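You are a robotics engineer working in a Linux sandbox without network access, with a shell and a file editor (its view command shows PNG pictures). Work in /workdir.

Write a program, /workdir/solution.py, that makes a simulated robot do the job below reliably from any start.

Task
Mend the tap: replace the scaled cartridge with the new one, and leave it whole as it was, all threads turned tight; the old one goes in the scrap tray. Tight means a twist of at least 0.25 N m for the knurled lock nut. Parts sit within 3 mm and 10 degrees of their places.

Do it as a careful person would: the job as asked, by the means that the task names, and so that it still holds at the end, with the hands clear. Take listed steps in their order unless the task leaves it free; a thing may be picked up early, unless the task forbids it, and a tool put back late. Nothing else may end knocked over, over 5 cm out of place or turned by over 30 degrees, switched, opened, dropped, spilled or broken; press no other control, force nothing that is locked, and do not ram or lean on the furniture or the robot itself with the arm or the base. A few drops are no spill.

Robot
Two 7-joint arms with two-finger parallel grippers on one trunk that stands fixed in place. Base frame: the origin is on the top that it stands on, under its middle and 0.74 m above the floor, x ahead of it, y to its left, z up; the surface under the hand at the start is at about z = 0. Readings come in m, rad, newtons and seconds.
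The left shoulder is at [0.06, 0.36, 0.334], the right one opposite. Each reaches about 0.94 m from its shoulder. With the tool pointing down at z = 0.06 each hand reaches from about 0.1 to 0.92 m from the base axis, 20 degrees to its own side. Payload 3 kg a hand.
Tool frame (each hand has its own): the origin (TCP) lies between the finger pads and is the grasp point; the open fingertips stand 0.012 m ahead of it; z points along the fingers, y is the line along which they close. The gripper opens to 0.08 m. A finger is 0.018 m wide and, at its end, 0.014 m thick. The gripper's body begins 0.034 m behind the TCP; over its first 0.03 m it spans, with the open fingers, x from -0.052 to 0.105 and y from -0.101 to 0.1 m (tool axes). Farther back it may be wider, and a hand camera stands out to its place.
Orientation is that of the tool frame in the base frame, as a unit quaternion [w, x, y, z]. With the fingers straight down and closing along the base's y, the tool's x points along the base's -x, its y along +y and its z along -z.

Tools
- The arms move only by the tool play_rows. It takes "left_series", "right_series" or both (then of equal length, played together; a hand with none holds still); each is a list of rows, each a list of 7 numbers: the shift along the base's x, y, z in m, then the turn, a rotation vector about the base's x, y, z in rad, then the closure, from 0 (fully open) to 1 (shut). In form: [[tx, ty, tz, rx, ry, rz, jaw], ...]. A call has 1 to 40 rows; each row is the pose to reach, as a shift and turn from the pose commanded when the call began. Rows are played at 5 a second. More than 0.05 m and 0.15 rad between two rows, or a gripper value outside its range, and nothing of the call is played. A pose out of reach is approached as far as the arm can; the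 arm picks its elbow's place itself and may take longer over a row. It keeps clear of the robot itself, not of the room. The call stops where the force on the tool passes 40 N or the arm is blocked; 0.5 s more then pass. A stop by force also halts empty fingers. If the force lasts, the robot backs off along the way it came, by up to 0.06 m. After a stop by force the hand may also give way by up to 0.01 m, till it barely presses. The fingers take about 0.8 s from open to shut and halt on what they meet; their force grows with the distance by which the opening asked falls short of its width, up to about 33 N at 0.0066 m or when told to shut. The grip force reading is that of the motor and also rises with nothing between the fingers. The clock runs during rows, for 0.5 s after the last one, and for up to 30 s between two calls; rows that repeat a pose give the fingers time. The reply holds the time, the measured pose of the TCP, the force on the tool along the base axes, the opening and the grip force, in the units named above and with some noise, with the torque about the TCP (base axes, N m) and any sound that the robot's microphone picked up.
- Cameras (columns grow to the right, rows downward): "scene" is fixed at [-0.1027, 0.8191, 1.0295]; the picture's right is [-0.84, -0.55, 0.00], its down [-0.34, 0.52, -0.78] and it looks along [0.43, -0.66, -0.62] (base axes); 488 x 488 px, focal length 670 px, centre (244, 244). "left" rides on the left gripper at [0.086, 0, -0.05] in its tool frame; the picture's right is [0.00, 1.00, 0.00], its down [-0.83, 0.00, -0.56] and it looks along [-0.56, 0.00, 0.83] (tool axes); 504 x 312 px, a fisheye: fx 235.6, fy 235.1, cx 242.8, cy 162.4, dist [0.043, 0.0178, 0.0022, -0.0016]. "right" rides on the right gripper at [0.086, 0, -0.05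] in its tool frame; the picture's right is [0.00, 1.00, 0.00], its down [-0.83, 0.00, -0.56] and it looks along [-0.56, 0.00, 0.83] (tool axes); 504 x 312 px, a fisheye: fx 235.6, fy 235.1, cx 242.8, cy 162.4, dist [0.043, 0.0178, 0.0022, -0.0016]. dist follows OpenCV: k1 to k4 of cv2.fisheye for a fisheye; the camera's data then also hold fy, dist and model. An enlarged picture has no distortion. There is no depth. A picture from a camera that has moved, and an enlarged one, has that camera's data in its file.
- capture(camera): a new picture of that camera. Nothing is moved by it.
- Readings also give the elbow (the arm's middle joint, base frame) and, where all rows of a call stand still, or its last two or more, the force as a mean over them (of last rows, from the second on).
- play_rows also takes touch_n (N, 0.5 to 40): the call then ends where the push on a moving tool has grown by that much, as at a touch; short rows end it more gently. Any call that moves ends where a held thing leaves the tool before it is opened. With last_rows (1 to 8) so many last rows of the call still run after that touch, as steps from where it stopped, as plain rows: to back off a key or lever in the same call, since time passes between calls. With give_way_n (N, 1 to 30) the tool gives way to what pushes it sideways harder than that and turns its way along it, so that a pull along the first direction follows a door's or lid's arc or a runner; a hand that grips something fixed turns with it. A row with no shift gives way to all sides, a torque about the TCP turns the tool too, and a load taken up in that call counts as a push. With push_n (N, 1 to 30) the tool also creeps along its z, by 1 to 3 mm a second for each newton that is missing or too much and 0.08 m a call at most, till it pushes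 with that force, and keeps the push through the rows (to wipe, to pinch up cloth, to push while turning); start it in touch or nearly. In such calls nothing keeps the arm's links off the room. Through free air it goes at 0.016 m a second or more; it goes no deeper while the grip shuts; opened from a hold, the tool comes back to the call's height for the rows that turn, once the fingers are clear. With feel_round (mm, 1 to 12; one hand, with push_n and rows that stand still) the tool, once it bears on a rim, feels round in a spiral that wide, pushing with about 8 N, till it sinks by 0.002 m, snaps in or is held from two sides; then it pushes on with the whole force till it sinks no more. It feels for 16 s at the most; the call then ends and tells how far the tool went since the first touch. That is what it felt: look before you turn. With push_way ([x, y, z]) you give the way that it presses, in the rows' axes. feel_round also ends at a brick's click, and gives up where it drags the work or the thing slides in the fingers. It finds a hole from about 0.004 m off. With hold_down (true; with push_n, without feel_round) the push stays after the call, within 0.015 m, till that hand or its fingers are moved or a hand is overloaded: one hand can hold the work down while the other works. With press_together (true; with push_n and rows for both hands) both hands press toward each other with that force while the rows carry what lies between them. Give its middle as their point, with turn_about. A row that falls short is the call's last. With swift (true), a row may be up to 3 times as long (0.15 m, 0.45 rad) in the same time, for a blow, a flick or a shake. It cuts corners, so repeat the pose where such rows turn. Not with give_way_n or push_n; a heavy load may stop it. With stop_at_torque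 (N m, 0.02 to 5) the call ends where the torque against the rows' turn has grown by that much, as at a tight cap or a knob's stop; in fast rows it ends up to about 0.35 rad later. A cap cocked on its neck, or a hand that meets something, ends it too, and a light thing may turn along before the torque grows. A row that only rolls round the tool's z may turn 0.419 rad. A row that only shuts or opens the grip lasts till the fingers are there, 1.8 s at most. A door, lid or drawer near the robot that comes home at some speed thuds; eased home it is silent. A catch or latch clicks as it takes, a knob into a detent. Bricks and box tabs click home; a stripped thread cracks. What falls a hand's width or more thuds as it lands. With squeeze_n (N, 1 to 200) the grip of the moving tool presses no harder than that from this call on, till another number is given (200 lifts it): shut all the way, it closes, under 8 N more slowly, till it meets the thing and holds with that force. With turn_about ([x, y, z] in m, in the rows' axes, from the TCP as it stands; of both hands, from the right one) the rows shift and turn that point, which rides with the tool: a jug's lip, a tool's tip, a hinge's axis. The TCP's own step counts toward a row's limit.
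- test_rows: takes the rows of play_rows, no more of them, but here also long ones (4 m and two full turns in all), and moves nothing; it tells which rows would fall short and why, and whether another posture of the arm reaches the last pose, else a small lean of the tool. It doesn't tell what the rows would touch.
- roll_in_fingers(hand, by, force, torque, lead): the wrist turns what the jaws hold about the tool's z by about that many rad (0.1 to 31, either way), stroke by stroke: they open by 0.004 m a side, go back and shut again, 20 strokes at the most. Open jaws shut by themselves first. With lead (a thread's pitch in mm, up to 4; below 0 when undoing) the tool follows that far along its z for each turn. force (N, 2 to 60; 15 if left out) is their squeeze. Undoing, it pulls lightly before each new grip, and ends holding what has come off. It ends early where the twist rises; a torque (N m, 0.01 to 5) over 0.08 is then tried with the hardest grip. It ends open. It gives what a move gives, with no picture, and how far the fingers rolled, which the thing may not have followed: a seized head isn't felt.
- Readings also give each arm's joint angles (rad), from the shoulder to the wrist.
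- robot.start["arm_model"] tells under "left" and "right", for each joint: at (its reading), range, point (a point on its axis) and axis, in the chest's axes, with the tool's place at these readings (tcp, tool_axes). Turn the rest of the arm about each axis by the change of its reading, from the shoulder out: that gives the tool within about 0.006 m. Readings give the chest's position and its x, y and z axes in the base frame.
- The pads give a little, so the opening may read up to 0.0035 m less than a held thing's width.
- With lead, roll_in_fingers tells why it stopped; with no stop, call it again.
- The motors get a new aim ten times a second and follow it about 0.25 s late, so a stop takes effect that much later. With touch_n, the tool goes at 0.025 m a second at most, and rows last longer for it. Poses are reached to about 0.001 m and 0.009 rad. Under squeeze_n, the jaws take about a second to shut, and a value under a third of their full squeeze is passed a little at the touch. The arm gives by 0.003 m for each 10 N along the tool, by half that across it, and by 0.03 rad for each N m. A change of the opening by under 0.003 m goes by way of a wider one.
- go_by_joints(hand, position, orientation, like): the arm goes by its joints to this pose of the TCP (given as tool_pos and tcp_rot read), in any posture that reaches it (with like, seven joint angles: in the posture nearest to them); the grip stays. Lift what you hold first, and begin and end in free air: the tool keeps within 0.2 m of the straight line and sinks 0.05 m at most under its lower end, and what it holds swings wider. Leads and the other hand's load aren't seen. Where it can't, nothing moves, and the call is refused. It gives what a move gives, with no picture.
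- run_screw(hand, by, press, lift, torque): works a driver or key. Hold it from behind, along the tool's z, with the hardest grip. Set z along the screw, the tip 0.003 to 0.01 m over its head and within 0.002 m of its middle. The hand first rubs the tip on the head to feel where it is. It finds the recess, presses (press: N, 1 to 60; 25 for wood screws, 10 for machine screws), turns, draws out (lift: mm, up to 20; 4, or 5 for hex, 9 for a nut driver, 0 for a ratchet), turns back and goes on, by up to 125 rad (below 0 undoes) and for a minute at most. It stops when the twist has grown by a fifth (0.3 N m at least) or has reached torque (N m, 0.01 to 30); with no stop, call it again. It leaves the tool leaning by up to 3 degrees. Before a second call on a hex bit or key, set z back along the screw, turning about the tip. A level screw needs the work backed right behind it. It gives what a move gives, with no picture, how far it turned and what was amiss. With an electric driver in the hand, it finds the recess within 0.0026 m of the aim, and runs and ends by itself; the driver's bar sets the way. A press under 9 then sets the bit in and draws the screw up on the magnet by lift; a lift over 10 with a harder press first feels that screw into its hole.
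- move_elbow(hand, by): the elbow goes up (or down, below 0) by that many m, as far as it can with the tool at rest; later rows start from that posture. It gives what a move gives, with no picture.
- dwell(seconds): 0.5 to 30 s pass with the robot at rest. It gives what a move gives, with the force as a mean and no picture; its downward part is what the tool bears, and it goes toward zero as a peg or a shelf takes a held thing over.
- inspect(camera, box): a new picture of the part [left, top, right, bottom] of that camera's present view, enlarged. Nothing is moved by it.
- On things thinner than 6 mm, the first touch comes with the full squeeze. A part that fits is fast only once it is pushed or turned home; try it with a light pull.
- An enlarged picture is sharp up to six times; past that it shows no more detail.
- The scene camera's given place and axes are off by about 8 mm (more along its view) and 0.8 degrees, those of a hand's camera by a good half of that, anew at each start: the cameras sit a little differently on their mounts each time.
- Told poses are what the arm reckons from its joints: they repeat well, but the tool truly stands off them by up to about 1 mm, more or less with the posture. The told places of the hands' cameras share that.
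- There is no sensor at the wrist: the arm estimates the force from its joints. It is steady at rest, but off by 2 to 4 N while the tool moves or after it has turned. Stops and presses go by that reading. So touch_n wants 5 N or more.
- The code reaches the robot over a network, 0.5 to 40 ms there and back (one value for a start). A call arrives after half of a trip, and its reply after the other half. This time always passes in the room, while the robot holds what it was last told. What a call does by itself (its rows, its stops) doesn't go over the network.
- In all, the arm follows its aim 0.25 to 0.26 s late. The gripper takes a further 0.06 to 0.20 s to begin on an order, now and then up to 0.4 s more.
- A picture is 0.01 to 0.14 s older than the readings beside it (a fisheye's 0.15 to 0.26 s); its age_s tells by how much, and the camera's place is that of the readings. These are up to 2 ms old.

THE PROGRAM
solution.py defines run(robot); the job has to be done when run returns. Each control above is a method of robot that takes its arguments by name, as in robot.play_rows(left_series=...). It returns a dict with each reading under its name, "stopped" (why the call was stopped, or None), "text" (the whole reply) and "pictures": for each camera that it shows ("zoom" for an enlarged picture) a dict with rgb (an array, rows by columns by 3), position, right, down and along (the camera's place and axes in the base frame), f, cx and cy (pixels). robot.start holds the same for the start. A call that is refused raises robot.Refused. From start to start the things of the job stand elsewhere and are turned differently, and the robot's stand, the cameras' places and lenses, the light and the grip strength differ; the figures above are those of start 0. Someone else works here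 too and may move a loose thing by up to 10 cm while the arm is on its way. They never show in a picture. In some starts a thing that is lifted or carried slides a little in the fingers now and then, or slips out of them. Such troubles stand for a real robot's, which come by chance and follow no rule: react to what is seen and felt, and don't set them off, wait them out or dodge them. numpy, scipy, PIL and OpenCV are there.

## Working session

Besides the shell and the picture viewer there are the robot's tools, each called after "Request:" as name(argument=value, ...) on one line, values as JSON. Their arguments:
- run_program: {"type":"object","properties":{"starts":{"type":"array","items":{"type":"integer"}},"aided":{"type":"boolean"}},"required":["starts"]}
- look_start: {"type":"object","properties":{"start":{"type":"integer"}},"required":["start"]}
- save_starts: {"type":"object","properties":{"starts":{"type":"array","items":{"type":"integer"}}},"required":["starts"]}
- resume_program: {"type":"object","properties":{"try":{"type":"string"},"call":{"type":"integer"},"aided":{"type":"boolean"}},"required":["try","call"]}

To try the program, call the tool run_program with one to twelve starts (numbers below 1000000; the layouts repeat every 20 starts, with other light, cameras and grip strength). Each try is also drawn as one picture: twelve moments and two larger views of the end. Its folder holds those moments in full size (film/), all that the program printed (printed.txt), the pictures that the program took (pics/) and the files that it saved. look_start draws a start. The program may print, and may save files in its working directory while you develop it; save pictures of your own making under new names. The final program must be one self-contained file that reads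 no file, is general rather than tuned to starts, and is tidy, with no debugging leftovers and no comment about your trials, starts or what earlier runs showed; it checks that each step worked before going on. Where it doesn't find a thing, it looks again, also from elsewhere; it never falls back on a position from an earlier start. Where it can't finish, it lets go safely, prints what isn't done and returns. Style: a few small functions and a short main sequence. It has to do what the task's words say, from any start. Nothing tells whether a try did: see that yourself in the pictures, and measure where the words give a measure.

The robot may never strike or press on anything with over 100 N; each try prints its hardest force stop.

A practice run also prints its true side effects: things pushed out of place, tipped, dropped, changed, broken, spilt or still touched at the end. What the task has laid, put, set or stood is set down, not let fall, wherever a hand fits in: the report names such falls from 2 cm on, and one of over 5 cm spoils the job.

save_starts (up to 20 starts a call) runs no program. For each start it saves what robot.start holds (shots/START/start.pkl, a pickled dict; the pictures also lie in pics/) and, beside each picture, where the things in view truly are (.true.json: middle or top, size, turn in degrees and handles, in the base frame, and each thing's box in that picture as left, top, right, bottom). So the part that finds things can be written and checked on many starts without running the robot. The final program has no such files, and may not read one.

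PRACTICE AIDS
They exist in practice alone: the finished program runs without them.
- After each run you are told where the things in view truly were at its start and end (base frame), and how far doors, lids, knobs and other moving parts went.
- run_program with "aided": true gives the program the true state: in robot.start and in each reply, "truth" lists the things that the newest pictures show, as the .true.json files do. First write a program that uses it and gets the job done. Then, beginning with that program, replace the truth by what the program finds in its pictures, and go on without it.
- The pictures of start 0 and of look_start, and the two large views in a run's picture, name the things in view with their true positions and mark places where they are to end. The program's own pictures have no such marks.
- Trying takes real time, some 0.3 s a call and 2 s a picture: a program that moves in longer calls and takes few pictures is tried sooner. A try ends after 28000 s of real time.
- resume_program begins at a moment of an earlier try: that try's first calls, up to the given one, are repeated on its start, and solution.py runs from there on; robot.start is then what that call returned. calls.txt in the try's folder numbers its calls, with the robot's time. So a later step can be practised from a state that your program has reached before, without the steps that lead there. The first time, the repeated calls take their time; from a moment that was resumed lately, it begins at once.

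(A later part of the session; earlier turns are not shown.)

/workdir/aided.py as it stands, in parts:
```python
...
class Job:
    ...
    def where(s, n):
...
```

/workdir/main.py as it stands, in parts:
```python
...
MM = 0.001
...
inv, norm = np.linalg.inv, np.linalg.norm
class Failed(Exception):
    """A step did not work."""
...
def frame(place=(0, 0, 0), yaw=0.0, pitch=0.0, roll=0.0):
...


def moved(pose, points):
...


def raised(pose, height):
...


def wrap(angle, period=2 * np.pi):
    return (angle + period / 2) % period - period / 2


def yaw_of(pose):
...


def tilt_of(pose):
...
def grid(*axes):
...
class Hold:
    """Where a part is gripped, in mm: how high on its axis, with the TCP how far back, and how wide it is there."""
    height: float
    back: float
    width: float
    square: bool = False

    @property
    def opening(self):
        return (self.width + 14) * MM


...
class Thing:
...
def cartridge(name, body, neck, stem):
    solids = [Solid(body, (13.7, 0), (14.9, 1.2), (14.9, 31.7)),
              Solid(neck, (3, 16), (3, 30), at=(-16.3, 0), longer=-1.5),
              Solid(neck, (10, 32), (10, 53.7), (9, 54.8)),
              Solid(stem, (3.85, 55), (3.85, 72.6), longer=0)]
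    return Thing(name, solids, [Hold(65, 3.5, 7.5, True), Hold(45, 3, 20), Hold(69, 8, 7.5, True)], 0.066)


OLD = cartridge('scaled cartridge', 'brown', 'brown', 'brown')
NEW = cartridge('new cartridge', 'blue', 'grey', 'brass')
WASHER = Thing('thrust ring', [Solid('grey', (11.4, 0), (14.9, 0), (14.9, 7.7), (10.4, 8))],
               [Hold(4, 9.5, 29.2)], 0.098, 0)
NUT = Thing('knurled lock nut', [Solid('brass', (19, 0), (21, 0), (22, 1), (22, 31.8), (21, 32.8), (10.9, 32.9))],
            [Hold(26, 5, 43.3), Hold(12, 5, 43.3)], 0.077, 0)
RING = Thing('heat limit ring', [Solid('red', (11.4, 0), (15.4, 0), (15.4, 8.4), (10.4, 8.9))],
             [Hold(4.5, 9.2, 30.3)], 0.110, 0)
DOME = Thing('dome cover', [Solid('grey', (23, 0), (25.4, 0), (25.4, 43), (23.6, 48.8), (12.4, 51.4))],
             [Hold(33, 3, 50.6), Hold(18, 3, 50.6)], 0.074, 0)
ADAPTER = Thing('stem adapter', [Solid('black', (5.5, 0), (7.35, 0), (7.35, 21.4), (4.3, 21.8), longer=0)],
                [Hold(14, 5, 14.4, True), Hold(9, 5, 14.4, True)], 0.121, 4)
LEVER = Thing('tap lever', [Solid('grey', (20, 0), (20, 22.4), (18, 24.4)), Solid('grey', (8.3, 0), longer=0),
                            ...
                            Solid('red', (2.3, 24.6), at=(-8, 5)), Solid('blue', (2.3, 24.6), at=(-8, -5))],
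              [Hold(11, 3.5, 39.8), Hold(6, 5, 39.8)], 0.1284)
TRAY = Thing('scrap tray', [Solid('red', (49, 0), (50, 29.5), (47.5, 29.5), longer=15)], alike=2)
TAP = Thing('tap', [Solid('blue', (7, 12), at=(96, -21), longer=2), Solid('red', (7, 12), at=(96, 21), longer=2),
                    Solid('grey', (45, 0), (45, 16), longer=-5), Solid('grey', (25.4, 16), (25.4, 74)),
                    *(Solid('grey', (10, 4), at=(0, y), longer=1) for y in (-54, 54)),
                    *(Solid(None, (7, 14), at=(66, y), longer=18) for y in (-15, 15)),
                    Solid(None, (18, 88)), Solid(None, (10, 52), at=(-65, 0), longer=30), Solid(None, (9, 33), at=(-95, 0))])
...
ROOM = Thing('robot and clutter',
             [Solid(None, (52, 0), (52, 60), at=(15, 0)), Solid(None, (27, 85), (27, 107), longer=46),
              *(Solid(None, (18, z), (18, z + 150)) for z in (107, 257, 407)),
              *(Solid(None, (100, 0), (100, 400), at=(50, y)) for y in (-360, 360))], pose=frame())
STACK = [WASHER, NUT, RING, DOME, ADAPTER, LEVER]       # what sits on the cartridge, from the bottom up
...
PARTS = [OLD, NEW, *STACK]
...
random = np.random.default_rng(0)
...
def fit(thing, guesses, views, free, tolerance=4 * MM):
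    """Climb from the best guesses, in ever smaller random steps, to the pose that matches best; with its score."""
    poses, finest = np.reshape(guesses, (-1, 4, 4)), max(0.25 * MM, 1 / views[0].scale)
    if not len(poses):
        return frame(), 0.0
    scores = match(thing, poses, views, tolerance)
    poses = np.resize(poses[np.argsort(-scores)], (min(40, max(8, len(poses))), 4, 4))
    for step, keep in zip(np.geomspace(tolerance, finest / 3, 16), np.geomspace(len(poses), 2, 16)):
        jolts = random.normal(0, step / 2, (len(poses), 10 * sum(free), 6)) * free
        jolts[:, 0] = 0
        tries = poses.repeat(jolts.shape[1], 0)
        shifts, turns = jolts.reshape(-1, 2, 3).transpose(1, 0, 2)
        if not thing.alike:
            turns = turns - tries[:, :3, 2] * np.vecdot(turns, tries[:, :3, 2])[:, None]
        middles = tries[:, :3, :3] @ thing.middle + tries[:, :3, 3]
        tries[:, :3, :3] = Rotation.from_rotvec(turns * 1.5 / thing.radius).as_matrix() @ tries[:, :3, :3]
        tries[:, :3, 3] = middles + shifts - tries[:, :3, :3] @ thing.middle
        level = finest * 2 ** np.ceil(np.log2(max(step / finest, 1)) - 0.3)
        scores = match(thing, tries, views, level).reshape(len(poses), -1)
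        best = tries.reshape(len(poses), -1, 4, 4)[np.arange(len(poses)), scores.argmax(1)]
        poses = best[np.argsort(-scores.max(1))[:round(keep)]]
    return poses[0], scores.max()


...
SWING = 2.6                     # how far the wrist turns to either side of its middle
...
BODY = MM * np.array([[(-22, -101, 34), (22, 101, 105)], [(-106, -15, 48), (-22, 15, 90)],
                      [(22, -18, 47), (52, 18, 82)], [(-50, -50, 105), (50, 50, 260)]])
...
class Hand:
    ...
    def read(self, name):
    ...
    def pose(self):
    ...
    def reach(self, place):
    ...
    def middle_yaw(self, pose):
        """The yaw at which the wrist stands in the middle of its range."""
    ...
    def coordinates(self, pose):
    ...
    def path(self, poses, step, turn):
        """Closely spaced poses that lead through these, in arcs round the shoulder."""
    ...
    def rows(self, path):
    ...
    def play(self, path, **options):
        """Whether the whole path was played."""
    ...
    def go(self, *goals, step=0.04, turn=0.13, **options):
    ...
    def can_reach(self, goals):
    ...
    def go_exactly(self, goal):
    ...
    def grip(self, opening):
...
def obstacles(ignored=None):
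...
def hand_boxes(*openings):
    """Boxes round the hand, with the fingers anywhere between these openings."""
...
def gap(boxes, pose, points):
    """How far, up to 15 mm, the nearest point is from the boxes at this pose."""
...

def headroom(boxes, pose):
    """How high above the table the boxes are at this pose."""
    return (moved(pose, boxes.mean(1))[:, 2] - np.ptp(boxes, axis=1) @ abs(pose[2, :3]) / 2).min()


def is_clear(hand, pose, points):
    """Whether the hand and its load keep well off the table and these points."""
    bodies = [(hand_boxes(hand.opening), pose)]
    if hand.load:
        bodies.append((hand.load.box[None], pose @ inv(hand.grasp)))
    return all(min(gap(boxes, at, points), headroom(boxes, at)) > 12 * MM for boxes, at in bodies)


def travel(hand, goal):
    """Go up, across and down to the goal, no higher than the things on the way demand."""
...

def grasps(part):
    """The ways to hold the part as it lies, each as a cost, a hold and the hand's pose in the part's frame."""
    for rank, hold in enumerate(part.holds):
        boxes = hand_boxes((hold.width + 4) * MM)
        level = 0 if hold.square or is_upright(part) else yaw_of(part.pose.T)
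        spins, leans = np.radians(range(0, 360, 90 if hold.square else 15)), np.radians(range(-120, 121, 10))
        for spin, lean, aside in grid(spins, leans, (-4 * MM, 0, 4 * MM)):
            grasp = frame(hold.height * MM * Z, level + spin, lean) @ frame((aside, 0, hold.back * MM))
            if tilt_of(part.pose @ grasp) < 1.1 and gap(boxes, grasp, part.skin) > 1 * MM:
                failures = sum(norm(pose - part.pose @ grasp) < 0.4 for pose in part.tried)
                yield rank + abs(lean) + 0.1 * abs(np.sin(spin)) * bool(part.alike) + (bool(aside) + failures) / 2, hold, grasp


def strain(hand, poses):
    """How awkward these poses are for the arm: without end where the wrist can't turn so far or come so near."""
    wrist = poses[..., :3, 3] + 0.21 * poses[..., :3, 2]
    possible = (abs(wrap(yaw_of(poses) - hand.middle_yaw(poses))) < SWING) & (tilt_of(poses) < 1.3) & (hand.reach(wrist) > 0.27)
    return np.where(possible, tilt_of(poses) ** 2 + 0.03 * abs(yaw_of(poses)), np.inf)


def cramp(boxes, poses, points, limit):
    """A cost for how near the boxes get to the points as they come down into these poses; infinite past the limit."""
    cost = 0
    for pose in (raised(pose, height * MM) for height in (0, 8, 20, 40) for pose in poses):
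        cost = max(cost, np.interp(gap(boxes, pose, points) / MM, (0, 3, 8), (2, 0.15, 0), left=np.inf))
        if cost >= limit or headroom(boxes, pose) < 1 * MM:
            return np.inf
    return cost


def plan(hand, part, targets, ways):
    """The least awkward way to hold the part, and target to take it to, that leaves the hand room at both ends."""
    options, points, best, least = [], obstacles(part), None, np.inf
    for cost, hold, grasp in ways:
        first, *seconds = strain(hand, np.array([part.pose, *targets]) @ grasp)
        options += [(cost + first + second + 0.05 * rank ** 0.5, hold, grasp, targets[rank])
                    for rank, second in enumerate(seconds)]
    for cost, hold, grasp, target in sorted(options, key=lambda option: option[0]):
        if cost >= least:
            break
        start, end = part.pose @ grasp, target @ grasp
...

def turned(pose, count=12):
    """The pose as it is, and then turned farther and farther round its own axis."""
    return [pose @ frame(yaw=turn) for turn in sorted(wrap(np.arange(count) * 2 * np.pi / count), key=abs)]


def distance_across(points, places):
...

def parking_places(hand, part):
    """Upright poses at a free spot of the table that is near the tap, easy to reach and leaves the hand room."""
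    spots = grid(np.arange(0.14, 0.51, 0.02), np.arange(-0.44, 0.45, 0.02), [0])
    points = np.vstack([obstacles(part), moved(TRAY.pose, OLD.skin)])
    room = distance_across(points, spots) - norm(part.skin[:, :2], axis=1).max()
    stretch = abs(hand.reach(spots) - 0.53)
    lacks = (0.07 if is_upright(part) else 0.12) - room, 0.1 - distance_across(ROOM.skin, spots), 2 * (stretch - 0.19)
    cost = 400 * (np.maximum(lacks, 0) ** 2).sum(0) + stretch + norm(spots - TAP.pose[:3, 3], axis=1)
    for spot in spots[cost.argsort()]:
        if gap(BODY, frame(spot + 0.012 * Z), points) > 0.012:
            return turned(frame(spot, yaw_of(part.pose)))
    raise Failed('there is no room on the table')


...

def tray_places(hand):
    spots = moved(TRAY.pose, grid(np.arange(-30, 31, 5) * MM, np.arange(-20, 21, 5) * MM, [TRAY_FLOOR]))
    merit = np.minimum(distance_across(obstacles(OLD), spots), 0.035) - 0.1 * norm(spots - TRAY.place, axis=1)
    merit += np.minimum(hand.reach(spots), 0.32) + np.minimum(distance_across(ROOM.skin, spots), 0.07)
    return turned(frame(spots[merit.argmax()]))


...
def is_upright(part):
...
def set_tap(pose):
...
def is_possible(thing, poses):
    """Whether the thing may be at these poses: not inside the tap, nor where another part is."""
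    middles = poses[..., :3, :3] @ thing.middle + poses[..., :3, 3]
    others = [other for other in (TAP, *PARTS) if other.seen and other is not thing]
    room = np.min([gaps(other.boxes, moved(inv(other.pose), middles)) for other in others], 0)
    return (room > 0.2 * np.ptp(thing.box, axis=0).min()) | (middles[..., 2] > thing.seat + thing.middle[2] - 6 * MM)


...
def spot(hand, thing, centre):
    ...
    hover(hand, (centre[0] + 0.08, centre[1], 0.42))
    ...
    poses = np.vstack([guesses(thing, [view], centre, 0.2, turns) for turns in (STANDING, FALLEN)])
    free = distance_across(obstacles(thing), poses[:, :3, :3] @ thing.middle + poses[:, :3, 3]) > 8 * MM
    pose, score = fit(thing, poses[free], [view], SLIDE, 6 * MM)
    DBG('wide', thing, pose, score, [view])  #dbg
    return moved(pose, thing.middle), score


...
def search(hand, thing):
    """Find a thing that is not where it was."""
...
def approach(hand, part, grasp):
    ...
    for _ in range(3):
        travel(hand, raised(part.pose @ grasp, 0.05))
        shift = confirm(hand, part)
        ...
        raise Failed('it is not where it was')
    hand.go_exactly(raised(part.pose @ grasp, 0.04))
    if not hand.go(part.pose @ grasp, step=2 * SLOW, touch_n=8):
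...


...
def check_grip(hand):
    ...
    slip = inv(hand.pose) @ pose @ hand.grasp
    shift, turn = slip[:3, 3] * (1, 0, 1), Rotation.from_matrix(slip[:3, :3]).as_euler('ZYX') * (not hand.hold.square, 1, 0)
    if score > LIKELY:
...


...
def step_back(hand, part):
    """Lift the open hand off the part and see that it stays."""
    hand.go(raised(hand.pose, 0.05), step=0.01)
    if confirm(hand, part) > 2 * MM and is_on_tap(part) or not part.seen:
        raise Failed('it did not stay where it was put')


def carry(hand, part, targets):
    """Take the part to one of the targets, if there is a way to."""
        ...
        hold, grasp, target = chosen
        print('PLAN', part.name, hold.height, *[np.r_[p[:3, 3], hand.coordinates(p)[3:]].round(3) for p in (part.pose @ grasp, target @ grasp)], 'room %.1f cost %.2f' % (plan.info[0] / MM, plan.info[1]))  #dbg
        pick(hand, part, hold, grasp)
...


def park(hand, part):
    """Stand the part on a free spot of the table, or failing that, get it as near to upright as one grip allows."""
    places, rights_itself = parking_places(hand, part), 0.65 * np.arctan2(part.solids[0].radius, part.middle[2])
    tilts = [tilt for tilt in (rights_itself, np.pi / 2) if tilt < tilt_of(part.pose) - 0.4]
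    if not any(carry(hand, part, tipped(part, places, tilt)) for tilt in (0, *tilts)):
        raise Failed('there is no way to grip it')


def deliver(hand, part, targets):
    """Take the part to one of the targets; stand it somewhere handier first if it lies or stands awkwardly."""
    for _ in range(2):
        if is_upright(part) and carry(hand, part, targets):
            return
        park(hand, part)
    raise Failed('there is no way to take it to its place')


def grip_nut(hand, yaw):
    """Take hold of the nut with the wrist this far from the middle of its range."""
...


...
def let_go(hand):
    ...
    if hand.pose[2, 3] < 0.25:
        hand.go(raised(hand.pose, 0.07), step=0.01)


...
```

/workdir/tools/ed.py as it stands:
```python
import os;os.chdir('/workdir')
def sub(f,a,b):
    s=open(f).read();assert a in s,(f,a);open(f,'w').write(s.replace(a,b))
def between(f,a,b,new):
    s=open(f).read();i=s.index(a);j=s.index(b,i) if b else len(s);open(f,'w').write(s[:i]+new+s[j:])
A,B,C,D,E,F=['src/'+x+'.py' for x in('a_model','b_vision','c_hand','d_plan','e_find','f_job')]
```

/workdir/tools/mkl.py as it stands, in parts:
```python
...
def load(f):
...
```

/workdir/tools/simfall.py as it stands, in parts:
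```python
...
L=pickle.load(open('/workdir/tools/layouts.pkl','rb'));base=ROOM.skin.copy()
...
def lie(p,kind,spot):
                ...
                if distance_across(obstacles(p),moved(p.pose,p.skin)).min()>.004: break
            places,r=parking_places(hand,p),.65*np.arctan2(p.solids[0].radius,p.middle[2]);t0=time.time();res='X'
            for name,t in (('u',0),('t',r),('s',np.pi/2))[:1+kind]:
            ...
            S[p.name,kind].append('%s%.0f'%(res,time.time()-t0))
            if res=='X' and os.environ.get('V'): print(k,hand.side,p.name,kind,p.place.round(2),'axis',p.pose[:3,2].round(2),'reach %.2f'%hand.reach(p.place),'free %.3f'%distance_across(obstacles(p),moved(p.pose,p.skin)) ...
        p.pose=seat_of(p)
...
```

```bash
cd /workdir && for d in runs/02[3467]_*; do grep -B1 -A2 -E '^   !!.*held thing left' $d/log.txt | grep -vE 'PLAN|^[a-z]'| sed "s/^/${d:5} /" | sed 's/; the commanded.*//' | cut -c1-140 | grep -E 'left the|LOST'; grep -E 'examine' $d/log.txt | sed -E 's/.*examine//; s/shift//' | cut -c1-110 | head -5; done | head -70
```

```text
023_start0    !! 271 ['stopped in row 10 (left hand): the held thing left the tool
 scrap tray 0.32  [ 1.5  1.  -0. ] yaw -178.7 tilt 0.0 | err [ 0.  -0.2  0. ] yaw 0 tilt 0
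 new cartridge 0.45  [ 1.4 -2.7  0. ] yaw 95.7 tilt 0.0 | err [-0.4 -0.2 -0.7] yaw -1 tilt 0
 scrap tray 0.32  [ 0.7 -3.1  0. ] yaw -0.4 tilt 0.0 | err [ 0.7 -0.4  0. ] yaw 0 tilt 0
 new cartridge 0.34  [ 3.3 -9.   0. ] yaw 1.3 tilt 0.0 | err [ 0.3  0.  -0.7] yaw 0 tilt 0
 scrap tray 0.24  [ 0.4  0.6 -0. ] yaw -0.0 tilt 0.0 | err [ 2.5 -0.8  0. ] yaw 0 tilt 0
 new cartridge 0.38  [-0.3  4.2 -0. ] yaw 0.6 tilt 0.0 | err [-0.2  0.1 -0.7] yaw 2 tilt 0
 dome cover 0.37  [ 46.1 -34.7   0. ] yaw 70.1 tilt 0.0 | err [-0.6  0.2 -0.3] yaw 70 tilt 0
024_start0    !! 9 ['heard: thud', 'stopped in row 12 (left hand): the held thing left the tool
024_start0    ** 9 16.6 tap lever LOST [0.298, 0.051, 0.163] -90.0 -> [0.414, 0.082, 0.023] 135.0 tilt 157
 scrap tray 0.51  [ -0.2 -13.2  -0. ] yaw -178.8 tilt 0.0 | err [-0.2  0.1 -0.2] yaw 0 tilt 0
 new cartridge 0.55  [ -0.1 -19.7   0. ] yaw 179.2 tilt 0.0 | err [ 0.5  0.7 -0.7] yaw -0 tilt 0
 thrust ring 0.34  [ 0.3 -1.4  0. ] yaw 0.0 tilt 0.0 | err [ 0.1 -0.4  0. ] yaw 0 tilt 0
 thrust ring 0.34  [-8.   0.6 -0. ] yaw -0.4 tilt 89.1 | err [ 0.1  0.6 -0. ] yaw 91 tilt 90
 scaled cartridge 0.00  [  4.1  22.4 -66. ] yaw 179.6 tilt 0.0 | err [110.5 -62.6  22.3] yaw -89 tilt 90
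 scrap tray 0.53  [ 5.2 10.1  0. ] yaw -179.8 tilt 0.0 | err [-0.7  0.4 -0.2] yaw -0 tilt 0
 new cartridge 0.50  [-1.3 -7.2  0. ] yaw -79.1 tilt 0.0 | err [ 0.1 -0.3 -0.7] yaw 1 tilt 0
 tap lever 0.53  [0.2 0.4 0. ] yaw -0.0 tilt 0.0 | err [0.1 0.5 0.3] yaw 0 tilt 0
 thrust ring 0.38  [0.1 0.2 0. ] yaw 0.0 tilt 0.0 | err [-0.2  0.1  0. ] yaw -0 tilt 0
 thrust ring 0.39  [-0.2 -0.2  0. ] yaw 0.0 tilt 0.0 | err [-0.4 -0.1  0. ] yaw -0 tilt 0
 scrap tray 0.48  [ 1.3 -4.7  0. ] yaw -180.0 tilt 0.0 | err [ 0.2  0.2 -0.2] yaw -0 tilt 0
 new cartridge 0.52  [ 3.  -2.5  0. ] yaw 10.8 tilt 0.0 | err [ 0.9 -0.3 -0.7] yaw -2 tilt 0
 new cartridge 0.54  [-0.2  0.2 -0. ] yaw 0.6 tilt 0.0 | err [ 0.7 -0.3 -0.7] yaw -2 tilt 0
 new cartridge 0.52  [-0.1 -0.  -0. ] yaw 0.0 tilt 0.0 | err [ 0.7 -0.3 -0.7] yaw -2 tilt 0
 new cartridge 0.54  [-0.1  0.1  0. ] yaw 0.0 tilt 0.0 | err [ 0.5 -0.2 -0.7] yaw -2 tilt 0
026_start31    !! 260 ['stopped in row 24 (right hand): the held thing left the tool
 scrap tray 0.39  [ 3.3 -1.3  0. ] yaw -0.5 tilt 0.0 | err [-0.   0.7 -0.2] yaw 0 tilt 0
 new cartridge 0.45  [ 3.8 -0.7 -0. ] yaw -25.7 tilt 0.0 | err [-0.1  0.2 -0.7] yaw -0 tilt 0
 knurled lock nut 0.38  [0.4 0.3 0. ] yaw 0.0 tilt 0.0 | err [ 0.7  0.6 -0. ] yaw -4 tilt 0
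 scaled cartridge 0.32  [1.1 0.1 0. ] yaw 2.0 tilt 0.0 | err [ 0.3  0.6 -0.7] yaw -1 tilt 0
 scaled cartridge 0.32  [ 0.1 -0.7 -0. ] yaw -0.6 tilt 0.0 | err [ 0.4 -0.1 -0.7] yaw -1 tilt 0
 scrap tray 0.46  [5.4 6.6 0. ] yaw -179.1 tilt 0.0 | err [-0.4  0.  -0.2] yaw -0 tilt 0
 new cartridge 0.38  [6.5 6.5 0. ] yaw -91.1 tilt 0.0 | err [-0.1  0.2 -0.7] yaw 0 tilt 0
 scrap tray 0.47  [-4.3 -7.3 -0. ] yaw 0.3 tilt 0.0 | err [ 0.   0.2 -0.2] yaw -0 tilt 0
 new cartridge 0.42  [-3.6  2.5  0. ] yaw 98.6 tilt 0.0 | err [ 0.9  0.5 -0.7] yaw -2 tilt 0
 new cartridge 0.40  [ 0.1 -0.  -0. ] yaw -1.1 tilt 0.0 | err [ 0.7  0.6 -0.7] yaw 0 tilt 0
 new cartridge 0.43  [-0.  -0.1 -0. ] yaw 0.2 tilt 0.0 | err [ 0.7  0.5 -0.7] yaw 0 tilt 0
 new cartridge 0.42  [ 0.2  0.1 -0. ] yaw -0.8 tilt 0.0 | err [ 0.8  0.6 -0.7] yaw -1 tilt 0
026_start36    !! 140 ['heard: thud', 'stopped in row 14 (right hand): the held thing left the tool
026_start36    ** 140 216.0 dome cover LOST [0.325, 0.25, 0.178] -90.0 -> [0.437, 0.114, 0.026] -90.0 tilt 0
 scrap tray 0.49  [-4.2  3.3 -0. ] yaw -0.1 tilt 0.0 | err [-0.2 -0.2 -0.2] yaw 1 tilt 0
 new cartridge 0.47  [0.1 6.8 0. ] yaw 3.3 tilt 0.0 | err [ 0.  -0.1 -0.7] yaw -1 tilt 0
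 dome cover 0.41  [ -38.3   66.3 -151.2] yaw 24.9 tilt 0.0 | err [ 0.  -0.8 -0.3] yaw 25 tilt 0
 scrap tray 0.47  [3.3 3.7 0. ] yaw 0.3 tilt 0.0 | err [-0.1  0.5 -0.2] yaw 0 tilt 0
 new cartridge 0.48  [-0.2 -5.3  0. ] yaw 1.6 tilt 0.0 | err [ 0.4  1.  -0.7] yaw 1 tilt 0
 scrap tray 0.53  [-3.4 -2.   0. ] yaw 0.9 tilt 0.0 | err [-0.1  0.1 -0.2] yaw -0 tilt 0
 new cartridge 0.53  [-1.7 -0.8  0. ] yaw 8.0 tilt 0.0 | err [-0.3 -0.1 -0.7] yaw 0 tilt 0
 scrap tray 0.44  [-2.   4.2  0. ] yaw 179.9 tilt 0.0 | err [-0.3  0.4 -0.2] yaw -0 tilt 0
 new cartridge 0.49  [ 2.8 -2.1  0. ] yaw -1.8 tilt 0.0 | err [-0.3  0.6 -0.7] yaw -0 tilt 0
 thrust ring 0.42  [-63.1 -38.7   0. ] yaw 135.1 tilt 0.0 | err [-0.1  0.2  0. ] yaw 138 tilt 0
 knurled lock nut 0.56  [-0.3  0.4  0. ] yaw 105.1 tilt 0.0 | err [ 0.6  0.1 -0.5] yaw 104 tilt 0
 scrap tray 0.50  [3.7 6.1 0. ] yaw -179.6 tilt 0.0 | err [-0.5  0.2 -0.2] yaw -0 tilt 0
 new cartridge 0.53  [5.5 6.8 0. ] yaw -0.6 tilt 0.0 | err [ 0.3  0.3 -0.7] yaw 0 tilt 0
 scrap tray 0.47  [ 1.9 -1.4  0. ] yaw 179.7 tilt 0.0 | err [-0.8  0.4 -0.2] yaw 0 tilt 0
 new cartridge 0.50  [ 5.8 -1.7  0. ] yaw -82.7 tilt 0.0 | err [ 0.2  0.4 -0.7] yaw 1 tilt 0
 scrap tray 0.44  [ 5.2  4.7 -0. ] yaw 179.7 tilt 0.0 | err [-0.3  0.  -0.2] yaw -0 tilt 0
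 new cartridge 0.48  [11.9  2.7  0. ] yaw 7.1 tilt 0.0 | err [ 0.3 -0.  -0.7] yaw -2 tilt 0
 tap lever 0.48  [ 0.2 -0.  -0. ] yaw -0.2 tilt 0.0 | err [-0.2 -0.6  0.3] yaw -0 tilt 0
 new cartridge 0.47  [ 0.6 -0.2 -0. ] yaw 0.9 tilt 0.0 | err [ 0.5 -0.2 -0.7] yaw -2 tilt 0
 scrap tray 0.45  [-5.8 -1.6  0. ] yaw -179.5 tilt 0.0 | err [-0.1 -0.2 -0.2] yaw 0 tilt 0
 new cartridge 0.54  [-4.7 -1.5 -0. ] yaw 92.0 tilt 0.0 | err [-0.4 -0.6 -0.7] yaw -0 tilt 0
 tap lever 0.52  [ 0.   0.2 -0. ] yaw 0.3 tilt 0.0 | err [-0.9  0.1  0.3] yaw 0 tilt 0
027_start52    ** 284 396.8 thrust ring LOST [0.34, -0.04, 0.022] -90.0 -> [0.341, -0.039, 0.004] -74.0 tilt 0
027_start52    !! 285 ['stopped in row 1 (left hand): the held thing left the tool
 scrap tray 0.43  [-4.8 -3.9  0. ] yaw -179.7 tilt 0.0 | err [-0.7  0.4 -0.2] yaw -0 tilt 0
 new cartridge 0.37  [ 0.5 -5.6  0. ] yaw -100.6 tilt 0.0 | err [-0.3  0.4 -0.7] yaw 1 tilt 0
 thrust ring 0.59  [ 0.9  0.  -6.6] yaw -159.9 tilt 0.0 | err [-0.4  0.3  0. ] yaw -176 tilt 0
 knurled lock nut 0.36  [-0.1 -0.1 -1.7] yaw -0.0 tilt 0.4 | err [-0.2  0.1  0.2] yaw 73 tilt 0
 knurled lock nut 0.35  [-0.5  0.2  1.2] yaw -104.3 tilt 0.4 | err [-0.2 -0.   0.7] yaw -5 tilt 0
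 scrap tray 0.47  [-5.9 -5.3 -0. ] yaw 179.8 tilt 0.0 | err [-1.2  0.3 -0.2] yaw -0 tilt 0
```

```bash
cd /workdir && cp -r src /tmp/src_033 && python - <<'E'
import sys;sys.path.insert(0,'tools')
from ed import *
sub(A,'''    square: bool = False

    @property
    def opening(self):
        return (self.width + 14) * MM
''','''    on: str = 'round'       # the fingers bear on something 'round', on two 'flats' or on the two 'ends'

    @property
    def opening(self):
        return min(self.width + 14, 80) * MM
''')
sub(A,'''    return Thing(name, solids, [Hold(65, 3.5, 7.5, True), Hold(45, 3, 20), Hold(69, 8, 7.5, True)], 0.066)''',
'''    holds = [Hold(65, 3.5, 7.5, 'flats'), Hold(45, 3, 20), Hold(69, 8, 7.5, 'flats'), Hold(8, 7, 29.5), Hold(36.3, 4, 72.4, 'ends')]
    return Thing(name, solids, holds, 0.066)''')
sub(A,"[Hold(4, 9.5, 29.2)]","[Hold(4, 9.5, 29.2), Hold(4, 14, 7.8, 'ends')]")
sub(A,"[Hold(26, 5, 43.3), Hold(12, 5, 43.3)]","[Hold(26, 5, 43.3), Hold(10, 5, 43.3), Hold(16.5, 21, 32.7, 'ends')]")
sub(A,"[Hold(4.5, 9.2, 30.3)]","[Hold(4.5, 9.2, 30.3), Hold(4.5, 14, 8.7, 'ends')]")
sub(A,"[Hold(33, 3, 50.6), Hold(18, 3, 50.6)]","[Hold(33, 3, 50.6), Hold(14, 4, 50.6), Hold(25.5, 22, 51, 'ends')]")
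sub(A,"[Hold(14, 5, 14.4, True), Hold(9, 5, 14.4, True)]","[Hold(14, 5, 14.4, 'flats'), Hold(14, 8, 14.4, 'flats'), Hold(11, 7, 21.6, 'ends')]")
sub(A,"[Hold(11, 3.5, 39.8), Hold(6, 5, 39.8)]","[Hold(11, 3.5, 39.8), Hold(6, 5, 39.8), Hold(12.2, 17, 24.2, 'ends')]")
between(D,'def headroom','def is_clear','''def headroom(boxes, poses):
    """How high above the table the boxes are at these poses."""
    up = poses[..., 2, :3]
    return poses[..., 2, 3] + (up @ boxes.mean(1).T - abs(up) @ np.ptp(boxes, axis=1).T / 2).min(-1)


''')
between(D,'def grasps','def turned','''def grasps(part):
    """The ways to hold the part as it lies, each as a cost, a hold and the hand's pose in the part's frame."""
    for rank, hold in enumerate(part.holds):
        boxes, spins = hand_boxes((hold.width + 4) * MM), range(0, 360, 90 if hold.on == 'flats' else 15)
        turns = grid(spins, [0], (-90, 90)) if hold.on == 'ends' else grid(spins, range(-180, 180, 10), [0])
        for centre in (frame(hold.height * MM * Z, *turn) for turn in np.radians(turns)):
            lean = tilt_of(part.pose @ centre)
            for aside in (-4 * MM, 0, 4 * MM) if lean < 1.1 else ():
                grasp = centre @ frame((aside, 0, hold.back * MM))
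                if gap(boxes, grasp, part.skin) > 1 * MM:
                    failures = sum(norm(pose - part.pose @ grasp) < 0.4 for pose in part.tried)
                    yield rank + lean + 0.1 * abs(grasp[0, 1]) * bool(part.alike) + (bool(aside) + failures) / 2, hold, grasp


def strain(hand, boxes, poses):
    """How awkward these poses are: without end where the wrist can't turn so far or come so near, or the table is in the way."""
    wrist = poses[..., :3, 3] + 0.21 * poses[..., :3, 2]
    possible = (abs(wrap(yaw_of(poses) - hand.middle_yaw(poses))) < SWING) & (hand.reach(wrist) > 0.27)
    possible &= (tilt_of(poses) < 1.3) & (headroom(boxes, poses) > 1 * MM)
    return np.where(possible, tilt_of(poses) ** 2 + 0.03 * abs(yaw_of(poses)), np.inf)


def cramp(boxes, pose, points):
    """A cost for how near the boxes get to the points as they come into this pose, from above or from behind."""
    room = np.inf
    for up, back in MM * np.array([(0, 0), (8, 0), (20, 0), (40, 0), (0, 20), (0, 50), (40, 50)]):
        room = min(room, gap(boxes, raised(backed(pose, back), up), points))
        if room < 0:
            return np.inf
    return np.interp(room / MM, (0, 3, 8), (2, 0.15, 0))


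def plan(hand, part, targets, ways):
    """The least awkward way to hold the part, and target to take it to, that leaves the hand room at both ends.

    Targets that are upright, low and like the first are preferred.
    """
    targets, points, options, best, least = np.array(targets), obstacles(part), [], None, np.inf
    dislike = 4 * tilt_of(targets) ** 2 + 50 * part.middles(targets)[:, 2] + 0.06 * norm(targets - targets[0], axis=(1, 2))
    for cost, hold, grasp in ways:
        boxes = hand_boxes(hold.width * MM, hold.opening)
        costs = cost + dislike + strain(hand, boxes, part.pose @ grasp) + strain(hand, boxes, targets @ grasp)
        options.append((costs, boxes, hold, grasp))
    for costs, boxes, hold, grasp in sorted(options, key=lambda option: option[0].min()):
        if costs.min() >= least:
            break
        start = part.pose @ grasp
        costs += cramp(boxes, start, points)
        for index in (index for index in costs.argsort()[:24] if costs[index] < least):
            end = targets[index] @ grasp
            cost = costs[index] + cramp(boxes, end, points)
            if cost < least and hand.can_reach([backed(start, 0.05), start, raised(start, 0.1), raised(end, 0.1), end]):
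                best, least = (hold, grasp, targets[index]), cost - 0.03
                plan.info = min(gap(boxes, p, points) for p in (start, end)), cost - dislike.min()  #dbg
    return best


''')
between(D,'def parking_places','def tray_places','''def free_spot(hand, part):
    """A spot of the table that is near the tap, easy to reach and leaves the hand room."""
    spots = grid(np.arange(0.14, 0.51, 0.02), np.arange(-0.44, 0.45, 0.02), [0])
    points = np.vstack([obstacles(part), moved(TRAY.pose, OLD.skin)])
    room = distance_across(points, spots) - norm(part.skin[:, :2], axis=1).max()
    stretch = abs(hand.reach(spots) - 0.53)
    lacks = (0.07 if is_upright(part) else 0.12) - room, 0.1 - distance_across(ROOM.skin, spots), 2 * (stretch - 0.19)
    cost = 400 * (np.maximum(lacks, 0) ** 2).sum(0) + stretch + norm(spots - TAP.pose[:3, 3], axis=1)
    for spot in spots[cost.argsort()]:
        if gap(BODY, frame(spot + 0.012 * Z), points) > 0.012:
            return spot
    raise Failed('there is no room on the table')


def parking_places(hand, part):
    """Upright poses at a free spot; for a fallen part also those from which it drops upright, and lying ones."""
    poses = turned(frame(free_spot(hand, part), yaw_of(part.pose)))
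    if not is_upright(part):
        rights_itself = 0.65 * np.arctan2(part.solids[0].radius, part.middle[2])
        tips = [tip for tilt in (rights_itself, 1.57, 1.75, np.pi) for tip in turned(frame(pitch=tilt), 24)]
        poses += [pose @ raised(tip, -moved(tip, part.skin)[:, 2].min()) for pose in poses for tip in tips]
    return poses


''')
sub(A,'''def wrap(''','''def backed(pose, distance):
    return pose @ frame(distance * Z)


def wrap(''')
sub(A,'''    @property
    def place(self):
        return moved(self.pose, self.middle)
''','''    def middles(self, poses):
        return poses[..., :3, :3] @ self.middle + poses[..., :3, 3]

    @property
    def place(self):
        return self.middles(self.pose)
''')
sub(B,"middles = tries[:, :3, :3] @ thing.middle + tries[:, :3, 3]","middles = thing.middles(tries)")
sub(E,"middles = poses[..., :3, :3] @ thing.middle + poses[..., :3, 3]","middles = thing.middles(poses)")
sub(E,"poses[:, :3, :3] @ thing.middle + poses[:, :3, 3]) > 8","thing.middles(poses)) > 8")
sub(E,"return moved(pose, thing.middle), score","return thing.middles(pose), score")
sub(F,"travel(hand, raised(part.pose @ grasp, 0.05))","travel(hand, backed(part.pose @ grasp, 0.05))")
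sub(F,"hand.go_exactly(raised(part.pose @ grasp, 0.04))","hand.go_exactly(backed(part.pose @ grasp, 0.04))")
sub(F,"hand.go(raised(hand.pose, 0.05), step=0.01)","hand.go(backed(hand.pose, 0.05), step=0.01)")
sub(F,"hand.go(raised(hand.pose, 0.07), step=0.01)","hand.go(backed(hand.pose, 0.05), step=0.01)")
sub(F,"(not hand.hold.square, 1, 0)","(hand.hold.on == 'round', 1, 0)")
between(F,'def park','def grip_nut','''def park(hand, part):
    if not carry(hand, part, parking_places(hand, part)):
        raise Failed('there is no way to grip it')


def deliver(hand, part, targets):
    """Take the part to one of the targets; stand it somewhere handier first if it lies or stands awkwardly."""
    for _ in range(4):
        if is_upright(part) and carry(hand, part, targets):
            return
        park(hand, part)
    raise Failed('there is no way to take it to its place')


''')
sub(F,"print('PLAN', part.name, hold.height,","print('PLAN', part.name, hold.height, hold.on, 'to tilt %.0f' % np.degrees(tilt_of(target)),")
s=open('tools/simfall.py').read()
i=s.index("            places,r=");j=s.index("            if res=='X' and")
s=s[:i]+'''            t0=time.time();res='';p0=p.pose
            for _ in range(4):
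                c=plan(hand,p,parking_places(hand,p),grasps(p))
                if not c: res+='X';break
                t=tilt_of(c[2]);res+=('u' if t<.1 else 't' if t<1.2 else 's' if t<2 else 'd')+('e' if c[0].on=='ends' else '');p.pose=c[2]
                if t<1.2: break
            S[p.name,kind].append('%s%.0f'%(res,time.time()-t0));p.pose=p0
'''+s[j:]
open('tools/simfall.py','w').write(s)
E
cat src/*.py > main.py; (python tools/simfall.py 0 2 4 6 9 > /tmp/a.txt 2>&1 & sleep 2; python tools/simfall.py 11 12 15 16 19 > /tmp/b.txt 2>&1; wait); cat /tmp/a.txt /tmp/b.txt
```

```text
('new cartridge', 1) t1 t1 ssss4 t1 st2 X1 t1 set2 t1 t1
('thrust ring', 1) t1 t1 t0 t0 t0 t0 t0 t0 t1 t1
('thrust ring', 2) dddd2 dddd2 dddd2 dddd2 dddd3
('knurled lock nut', 1) u1 set2 u1 t1 t1 t1 u1 u1 su2 t1
('knurled lock nut', 2) st3 su3 su3 su2 su2
('heat limit ring', 1) t1 t0 t1 t1 t1 t1 t0 st1 t0 t0
('heat limit ring', 2) dddd2 dddd2 dddd3 dddd2 dddd2
('dome cover', 1) t1 t1 u1 t1 t1 t1 t1 su1 su2 t1
('dome cover', 2) st3 st2 st2 su2 su2
('stem adapter', 1) t0 t0 t0 t0 t0 t0 t0 t0 t0 t0
('stem adapter', 2) dddd1 dddd1 dddd1 dddd1 dddd1
('tap lever', 1) t1 t1 t1 t1 t1 t1 t1 t1 st1 t1
('tap lever', 2) st2 st2 su2 st2 st2
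('new cartridge', 1) t1 t1 st2 t1 st2 ssss4 st2 st2 st2 st2
('thrust ring', 1) t0 t0 t0 t0 t1 st1 t1 t1 t0 t0
('thrust ring', 2) dddd2 dddd2 dddd3 dddd3 dddd2
('knurled lock nut', 1) t1 u1 u1 set2 t1 t1 t1 t1 u1 t2
('knurled lock nut', 2) su2 su3 su2 su2 st4
('heat limit ring', 1) t0 t0 t0 t1 t0 t1 t0 t1 t1 t1
('heat limit ring', 2) dddd2 dddd3 dddd3 dddd2 dddd3
('dome cover', 1) t1 t1 u1 u1 t1 u1 u1 u1 u1 u1
('dome cover', 2) su1 su2 su2 su2 su2
('stem adapter', 1) t0 st0 X0 st0 st0 t0 X0 t0 t0 st0
('stem adapter', 2) dddd1 dddd1 dddd1 dddd1 dddd1
('tap lever', 1) t1 t1 t1 t1 t1 t1 t1 t1 t1 t1
('tap lever', 2) st2 st2 st2 su2 st2
```

```bash
cd /workdir && python - <<'E'
import sys;sys.path.insert(0,'tools')
from ed import *
sub(A,"Hold(45, 3, 20)","Hold(47, 5, 20)")
sub(F,'''    """Lift the open hand off the part and see that it stays."""
    hand.go(backed(hand.pose, 0.05), step=0.01)
    if confirm''','''    """Take the open hand off the part and see that it stays, or, if it was set down askew, how it has settled."""
    hand.go(backed(hand.pose, 0.05), step=0.01)
    if not is_upright(part):
        search(hand, part)
    elif confirm''')
E
cat src/*.py > main.py; (python tools/simfall.py 0 2 4 6 9 11 12 15 16 19 > /tmp/a.txt 2>&1 & sleep 2; python tools/sim.py > /tmp/b.txt 2>&1; wait); grep -E 'cartr|adap' /tmp/a.txt; cut -c1-220 /tmp/b.txt
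```

```text
('new cartridge', 1) t1 t1 ssss5 t1 st2 st2 t1 set2 t1 st3 t1 t2 t1 st2 st3 t1 t1 t1 st3 t1
('stem adapter', 1) t0 t0 t0 t0 t0 t0 t0 t0 t0 t0 t0 t0 t0 t0 set1 t0 t0 t0 st0 t0
('stem adapter', 2) dddd1 dddd1 dddd1 dddd1 dddd1 dddd1 dddd1 dddd1 dddd1 dddd1
0 left 11s [] . . . . . . . -46>0 . . . . . .
1 right 13s [] . . . . . . . -45>0 . . . . . .
2 left 14s [] . . . . . . . -33>0 . . . . . .
3 right 12s [] . . . . . . . 105>0 . . . . . .
4 right 14s [] . . . . . . . 17>90 . . . . . .
5 right 11s [] . . . . . . . 55>0 . . . . . .
6 right 15s ['new ca h47 lean 20 aside 0 room 2.5'] . . . . . . . 66>0 . . . . . .
7 right 13s [] . . . . . . . 107>180 . . . . . .
8 right 15s [] . . . . . . . 110>180 . . . . . .
9 right 16s [] . . . . . . . -118>0 . . . . . .
11 right 13s [] . . . . . . . 6. . . . . . .
12 right 13s ['new ca h69 lean 10 aside 0 room 3.1'] . . . . . . . 33>0 . . . . . .
14 right 16s [] . . . . . . . 97>180 . . . . . .
15 left 18s ['new ca h65 lean 0 aside -4 room 2.2'] . . . . . . . -107>180 . . . . . .
16 right 13s [] . . . . . . . 5. . . . . . .
18 right 14s [] . . . . . . . 112>180 . . . . . .
19 right 11s [] . . . . . . . 123>180 . . . . . .
```

```bash
cd /workdir && cat > /tmp/t.py <<'E'
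exec(open('/workdir/tools/simfall.py').read().split('for k in map')[0])
k=2
(tap,tray,new),cl=L[k];set_tap(frame(np.round(tap[:3,3]*40)/40));TRAY.pose,NEW.pose=tray,new;ROOM.skin=np.vstack([base,cl])
hand=min([Hand(R,s) for s in('left','right')],key=awkwardness)
for p in STACK[::-1]: p.pose=parking_places(hand,p)[0]
OLD.pose=tray_places(hand)[0]
p=NEW;p.pose=lie(p,1,(.2,0,0));sp=free_spot(hand,p);np.set_printoptions(precision=2);print(sp,hand.reach(sp),[(t.name[:5],t.place[:2]) for t in PARTS])
for yaw in range(0,360,45):
    out=[]
    for spin in (0,90,180):
        q=frame(sp,np.radians(yaw),np.pi/2)@frame(yaw=np.radians(spin));p.pose=raised(q,-moved(q,p.skin)[:,2].min())
        c=plan(hand,p,parking_places(hand,p),grasps(p))
        out.append('X' if not c else '%.0f h%d %s>%s c%.1f'%(np.degrees(tilt_of(c[2])),c[0].height,*(np.degrees(hand.coordinates(x@c[1])[3:5]).round() for x in (p.pose,c[2])),plan.info[1]))
    print(yaw,out)
E
python /tmp/t.py
```

```text
[0.44 0.44 0.  ] 0.388329756778952 [('scale', array([ 0.37, -0.2 ])), ('new c', array([0.2 , 0.04])), ('thrus', array([0.46, 0.22])), ('knurl', array([0.2 , 0.04])), ('heat ', array([ 0.22, -0.16])), ('dome ', array([ 0.28, -0.04])), ('stem ', array([ 0.38, -0.06])), ('tap l', array([0.39, 0.3 ]))]
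0 ['90 h65 [-0.  0.]>[-60.  -0.] c9.1', '90 h65 [-0.  0.]>[-60.  -0.] c9.1', '90 h65 [-0.  0.]>[-59.  -0.] c9.1']
45 ['90 h65 [45.  0.]>[15. -0.] c9.1', '90 h65 [45.  0.]>[15. -0.] c9.2', '15 h47 [-138.  -10.]>[97. 65.] c3.3']
90 ['15 h65 [90. 20.]>[ 90. -55.] c2.4', '15 h65 [-90. -20.]>[-90.  55.] c2.5', '15 h65 [90. 20.]>[ 61. -55.] c2.4']
135 ['15 h65 [-45. -20.]>[-69.  55.] c2.4', '15 h65 [-45. -20.]>[-54.  56.] c2.5', '15 h65 [-45. -20.]>[-75.  55.] c2.3']
180 ['15 h47 [ -0. -10.]>[-66.  66.] c3.1', '15 h47 [ -0. -10.]>[-66.  66.] c3.1', '15 h47 [ -0. -10.]>[-65.  66.] c3.0']
225 ['15 h65 [ 45. -10.]>[78. 66.] c2.6', '15 h65 [ 45. -10.]>[81. 66.] c2.6', '15 h65 [ 45. -10.]>[73. 66.] c2.6']
270 ['15 h65 [-90.  20.]>[-90. -55.] c2.4', '15 h65 [ 90. -20.]>[90. 55.] c2.5', '15 h65 [ 90. -20.]>[91. 55.] c2.4']
315 ['90 h47 [-45.   0.]>[ 4. -0.] c10.1', '90 h47 [-45.   0.]>[-15.  -0.] c10.1', '90 h47 [-45.   0.]>[-24.  -0.] c10.1']
```

```bash
cd /workdir && python - <<'E'
import sys;sys.path.insert(0,'tools')
from ed import *
sub(D,'''    Targets that are upright, low and like the first are preferred.''','''    Targets are preferred that are upright (else with their top toward the robot), low, and like the first.''')
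sub(D,'''    dislike = 4 * tilt_of(targets) ** 2 + 50 * part.middles(targets)[:, 2] + 0.06 * norm(targets - targets[0], axis=(1, 2))
''','''    dislike = (4 + 0.3 * targets[:, 0, 2]) * tilt_of(targets) ** 2 + 50 * part.middles(targets)[:, 2]
    dislike += 0.06 * norm(targets - targets[0], axis=(1, 2))
''')
E
cat > tools/drops.py <<'E'
"practice: let parts go in mid-carry"
import numpy as np,os,re
def job(M,robot,p_off=0.25,p_on=0.6):
    rng=np.random.default_rng(int(re.search(r'start(\d+)',os.getcwd()+' start%d'%(robot.start['left_tool_pos'][0]*1e4))[1]))
    done=set();travel=M.travel;play=M.Hand.play
    def tr(hand,goal):
        key=hand.load and (hand.load.name,goal[2,3]>.13 and np.linalg.norm((goal-M.TAP.pose)[:2,3])<.05)
        hand.drop=bool(key) and key not in done and rng.random()<(p_on if key[1] else p_off)
        if key: done.add(key)
        travel(hand,goal)
    def pl(hand,path,**o):
        if not getattr(hand,'drop',False): return play(hand,path,**o)
        hand.drop=False;k=int(rng.integers(2,max(3,min(len(path)-1,14))));rows=hand.rows(path[:k+3]);key=list(rows)[0]
        for r in rows[key][k-1:]: r[6]=1-hand.hold.opening/.08
        print('DROP',hand.load.name,robot.n,path[k][:3,3].round(3))
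        hand.reply=robot.play_rows(**rows);hand.grip(0);hand.reply['stopped']='dropped on purpose';return False
    M.travel=tr;M.Hand.play=pl;M.run(robot)
E
cat src/*.py > main.py; cat > solution.py <<'E'
import sys; sys.path[:0]=['/workdir','/workdir/tools']
import dbg,drops
def run(robot): dbg.go(robot,drops.job)
E
cp solution.py tools/sol_drops.py
```

```text
(no output)
```

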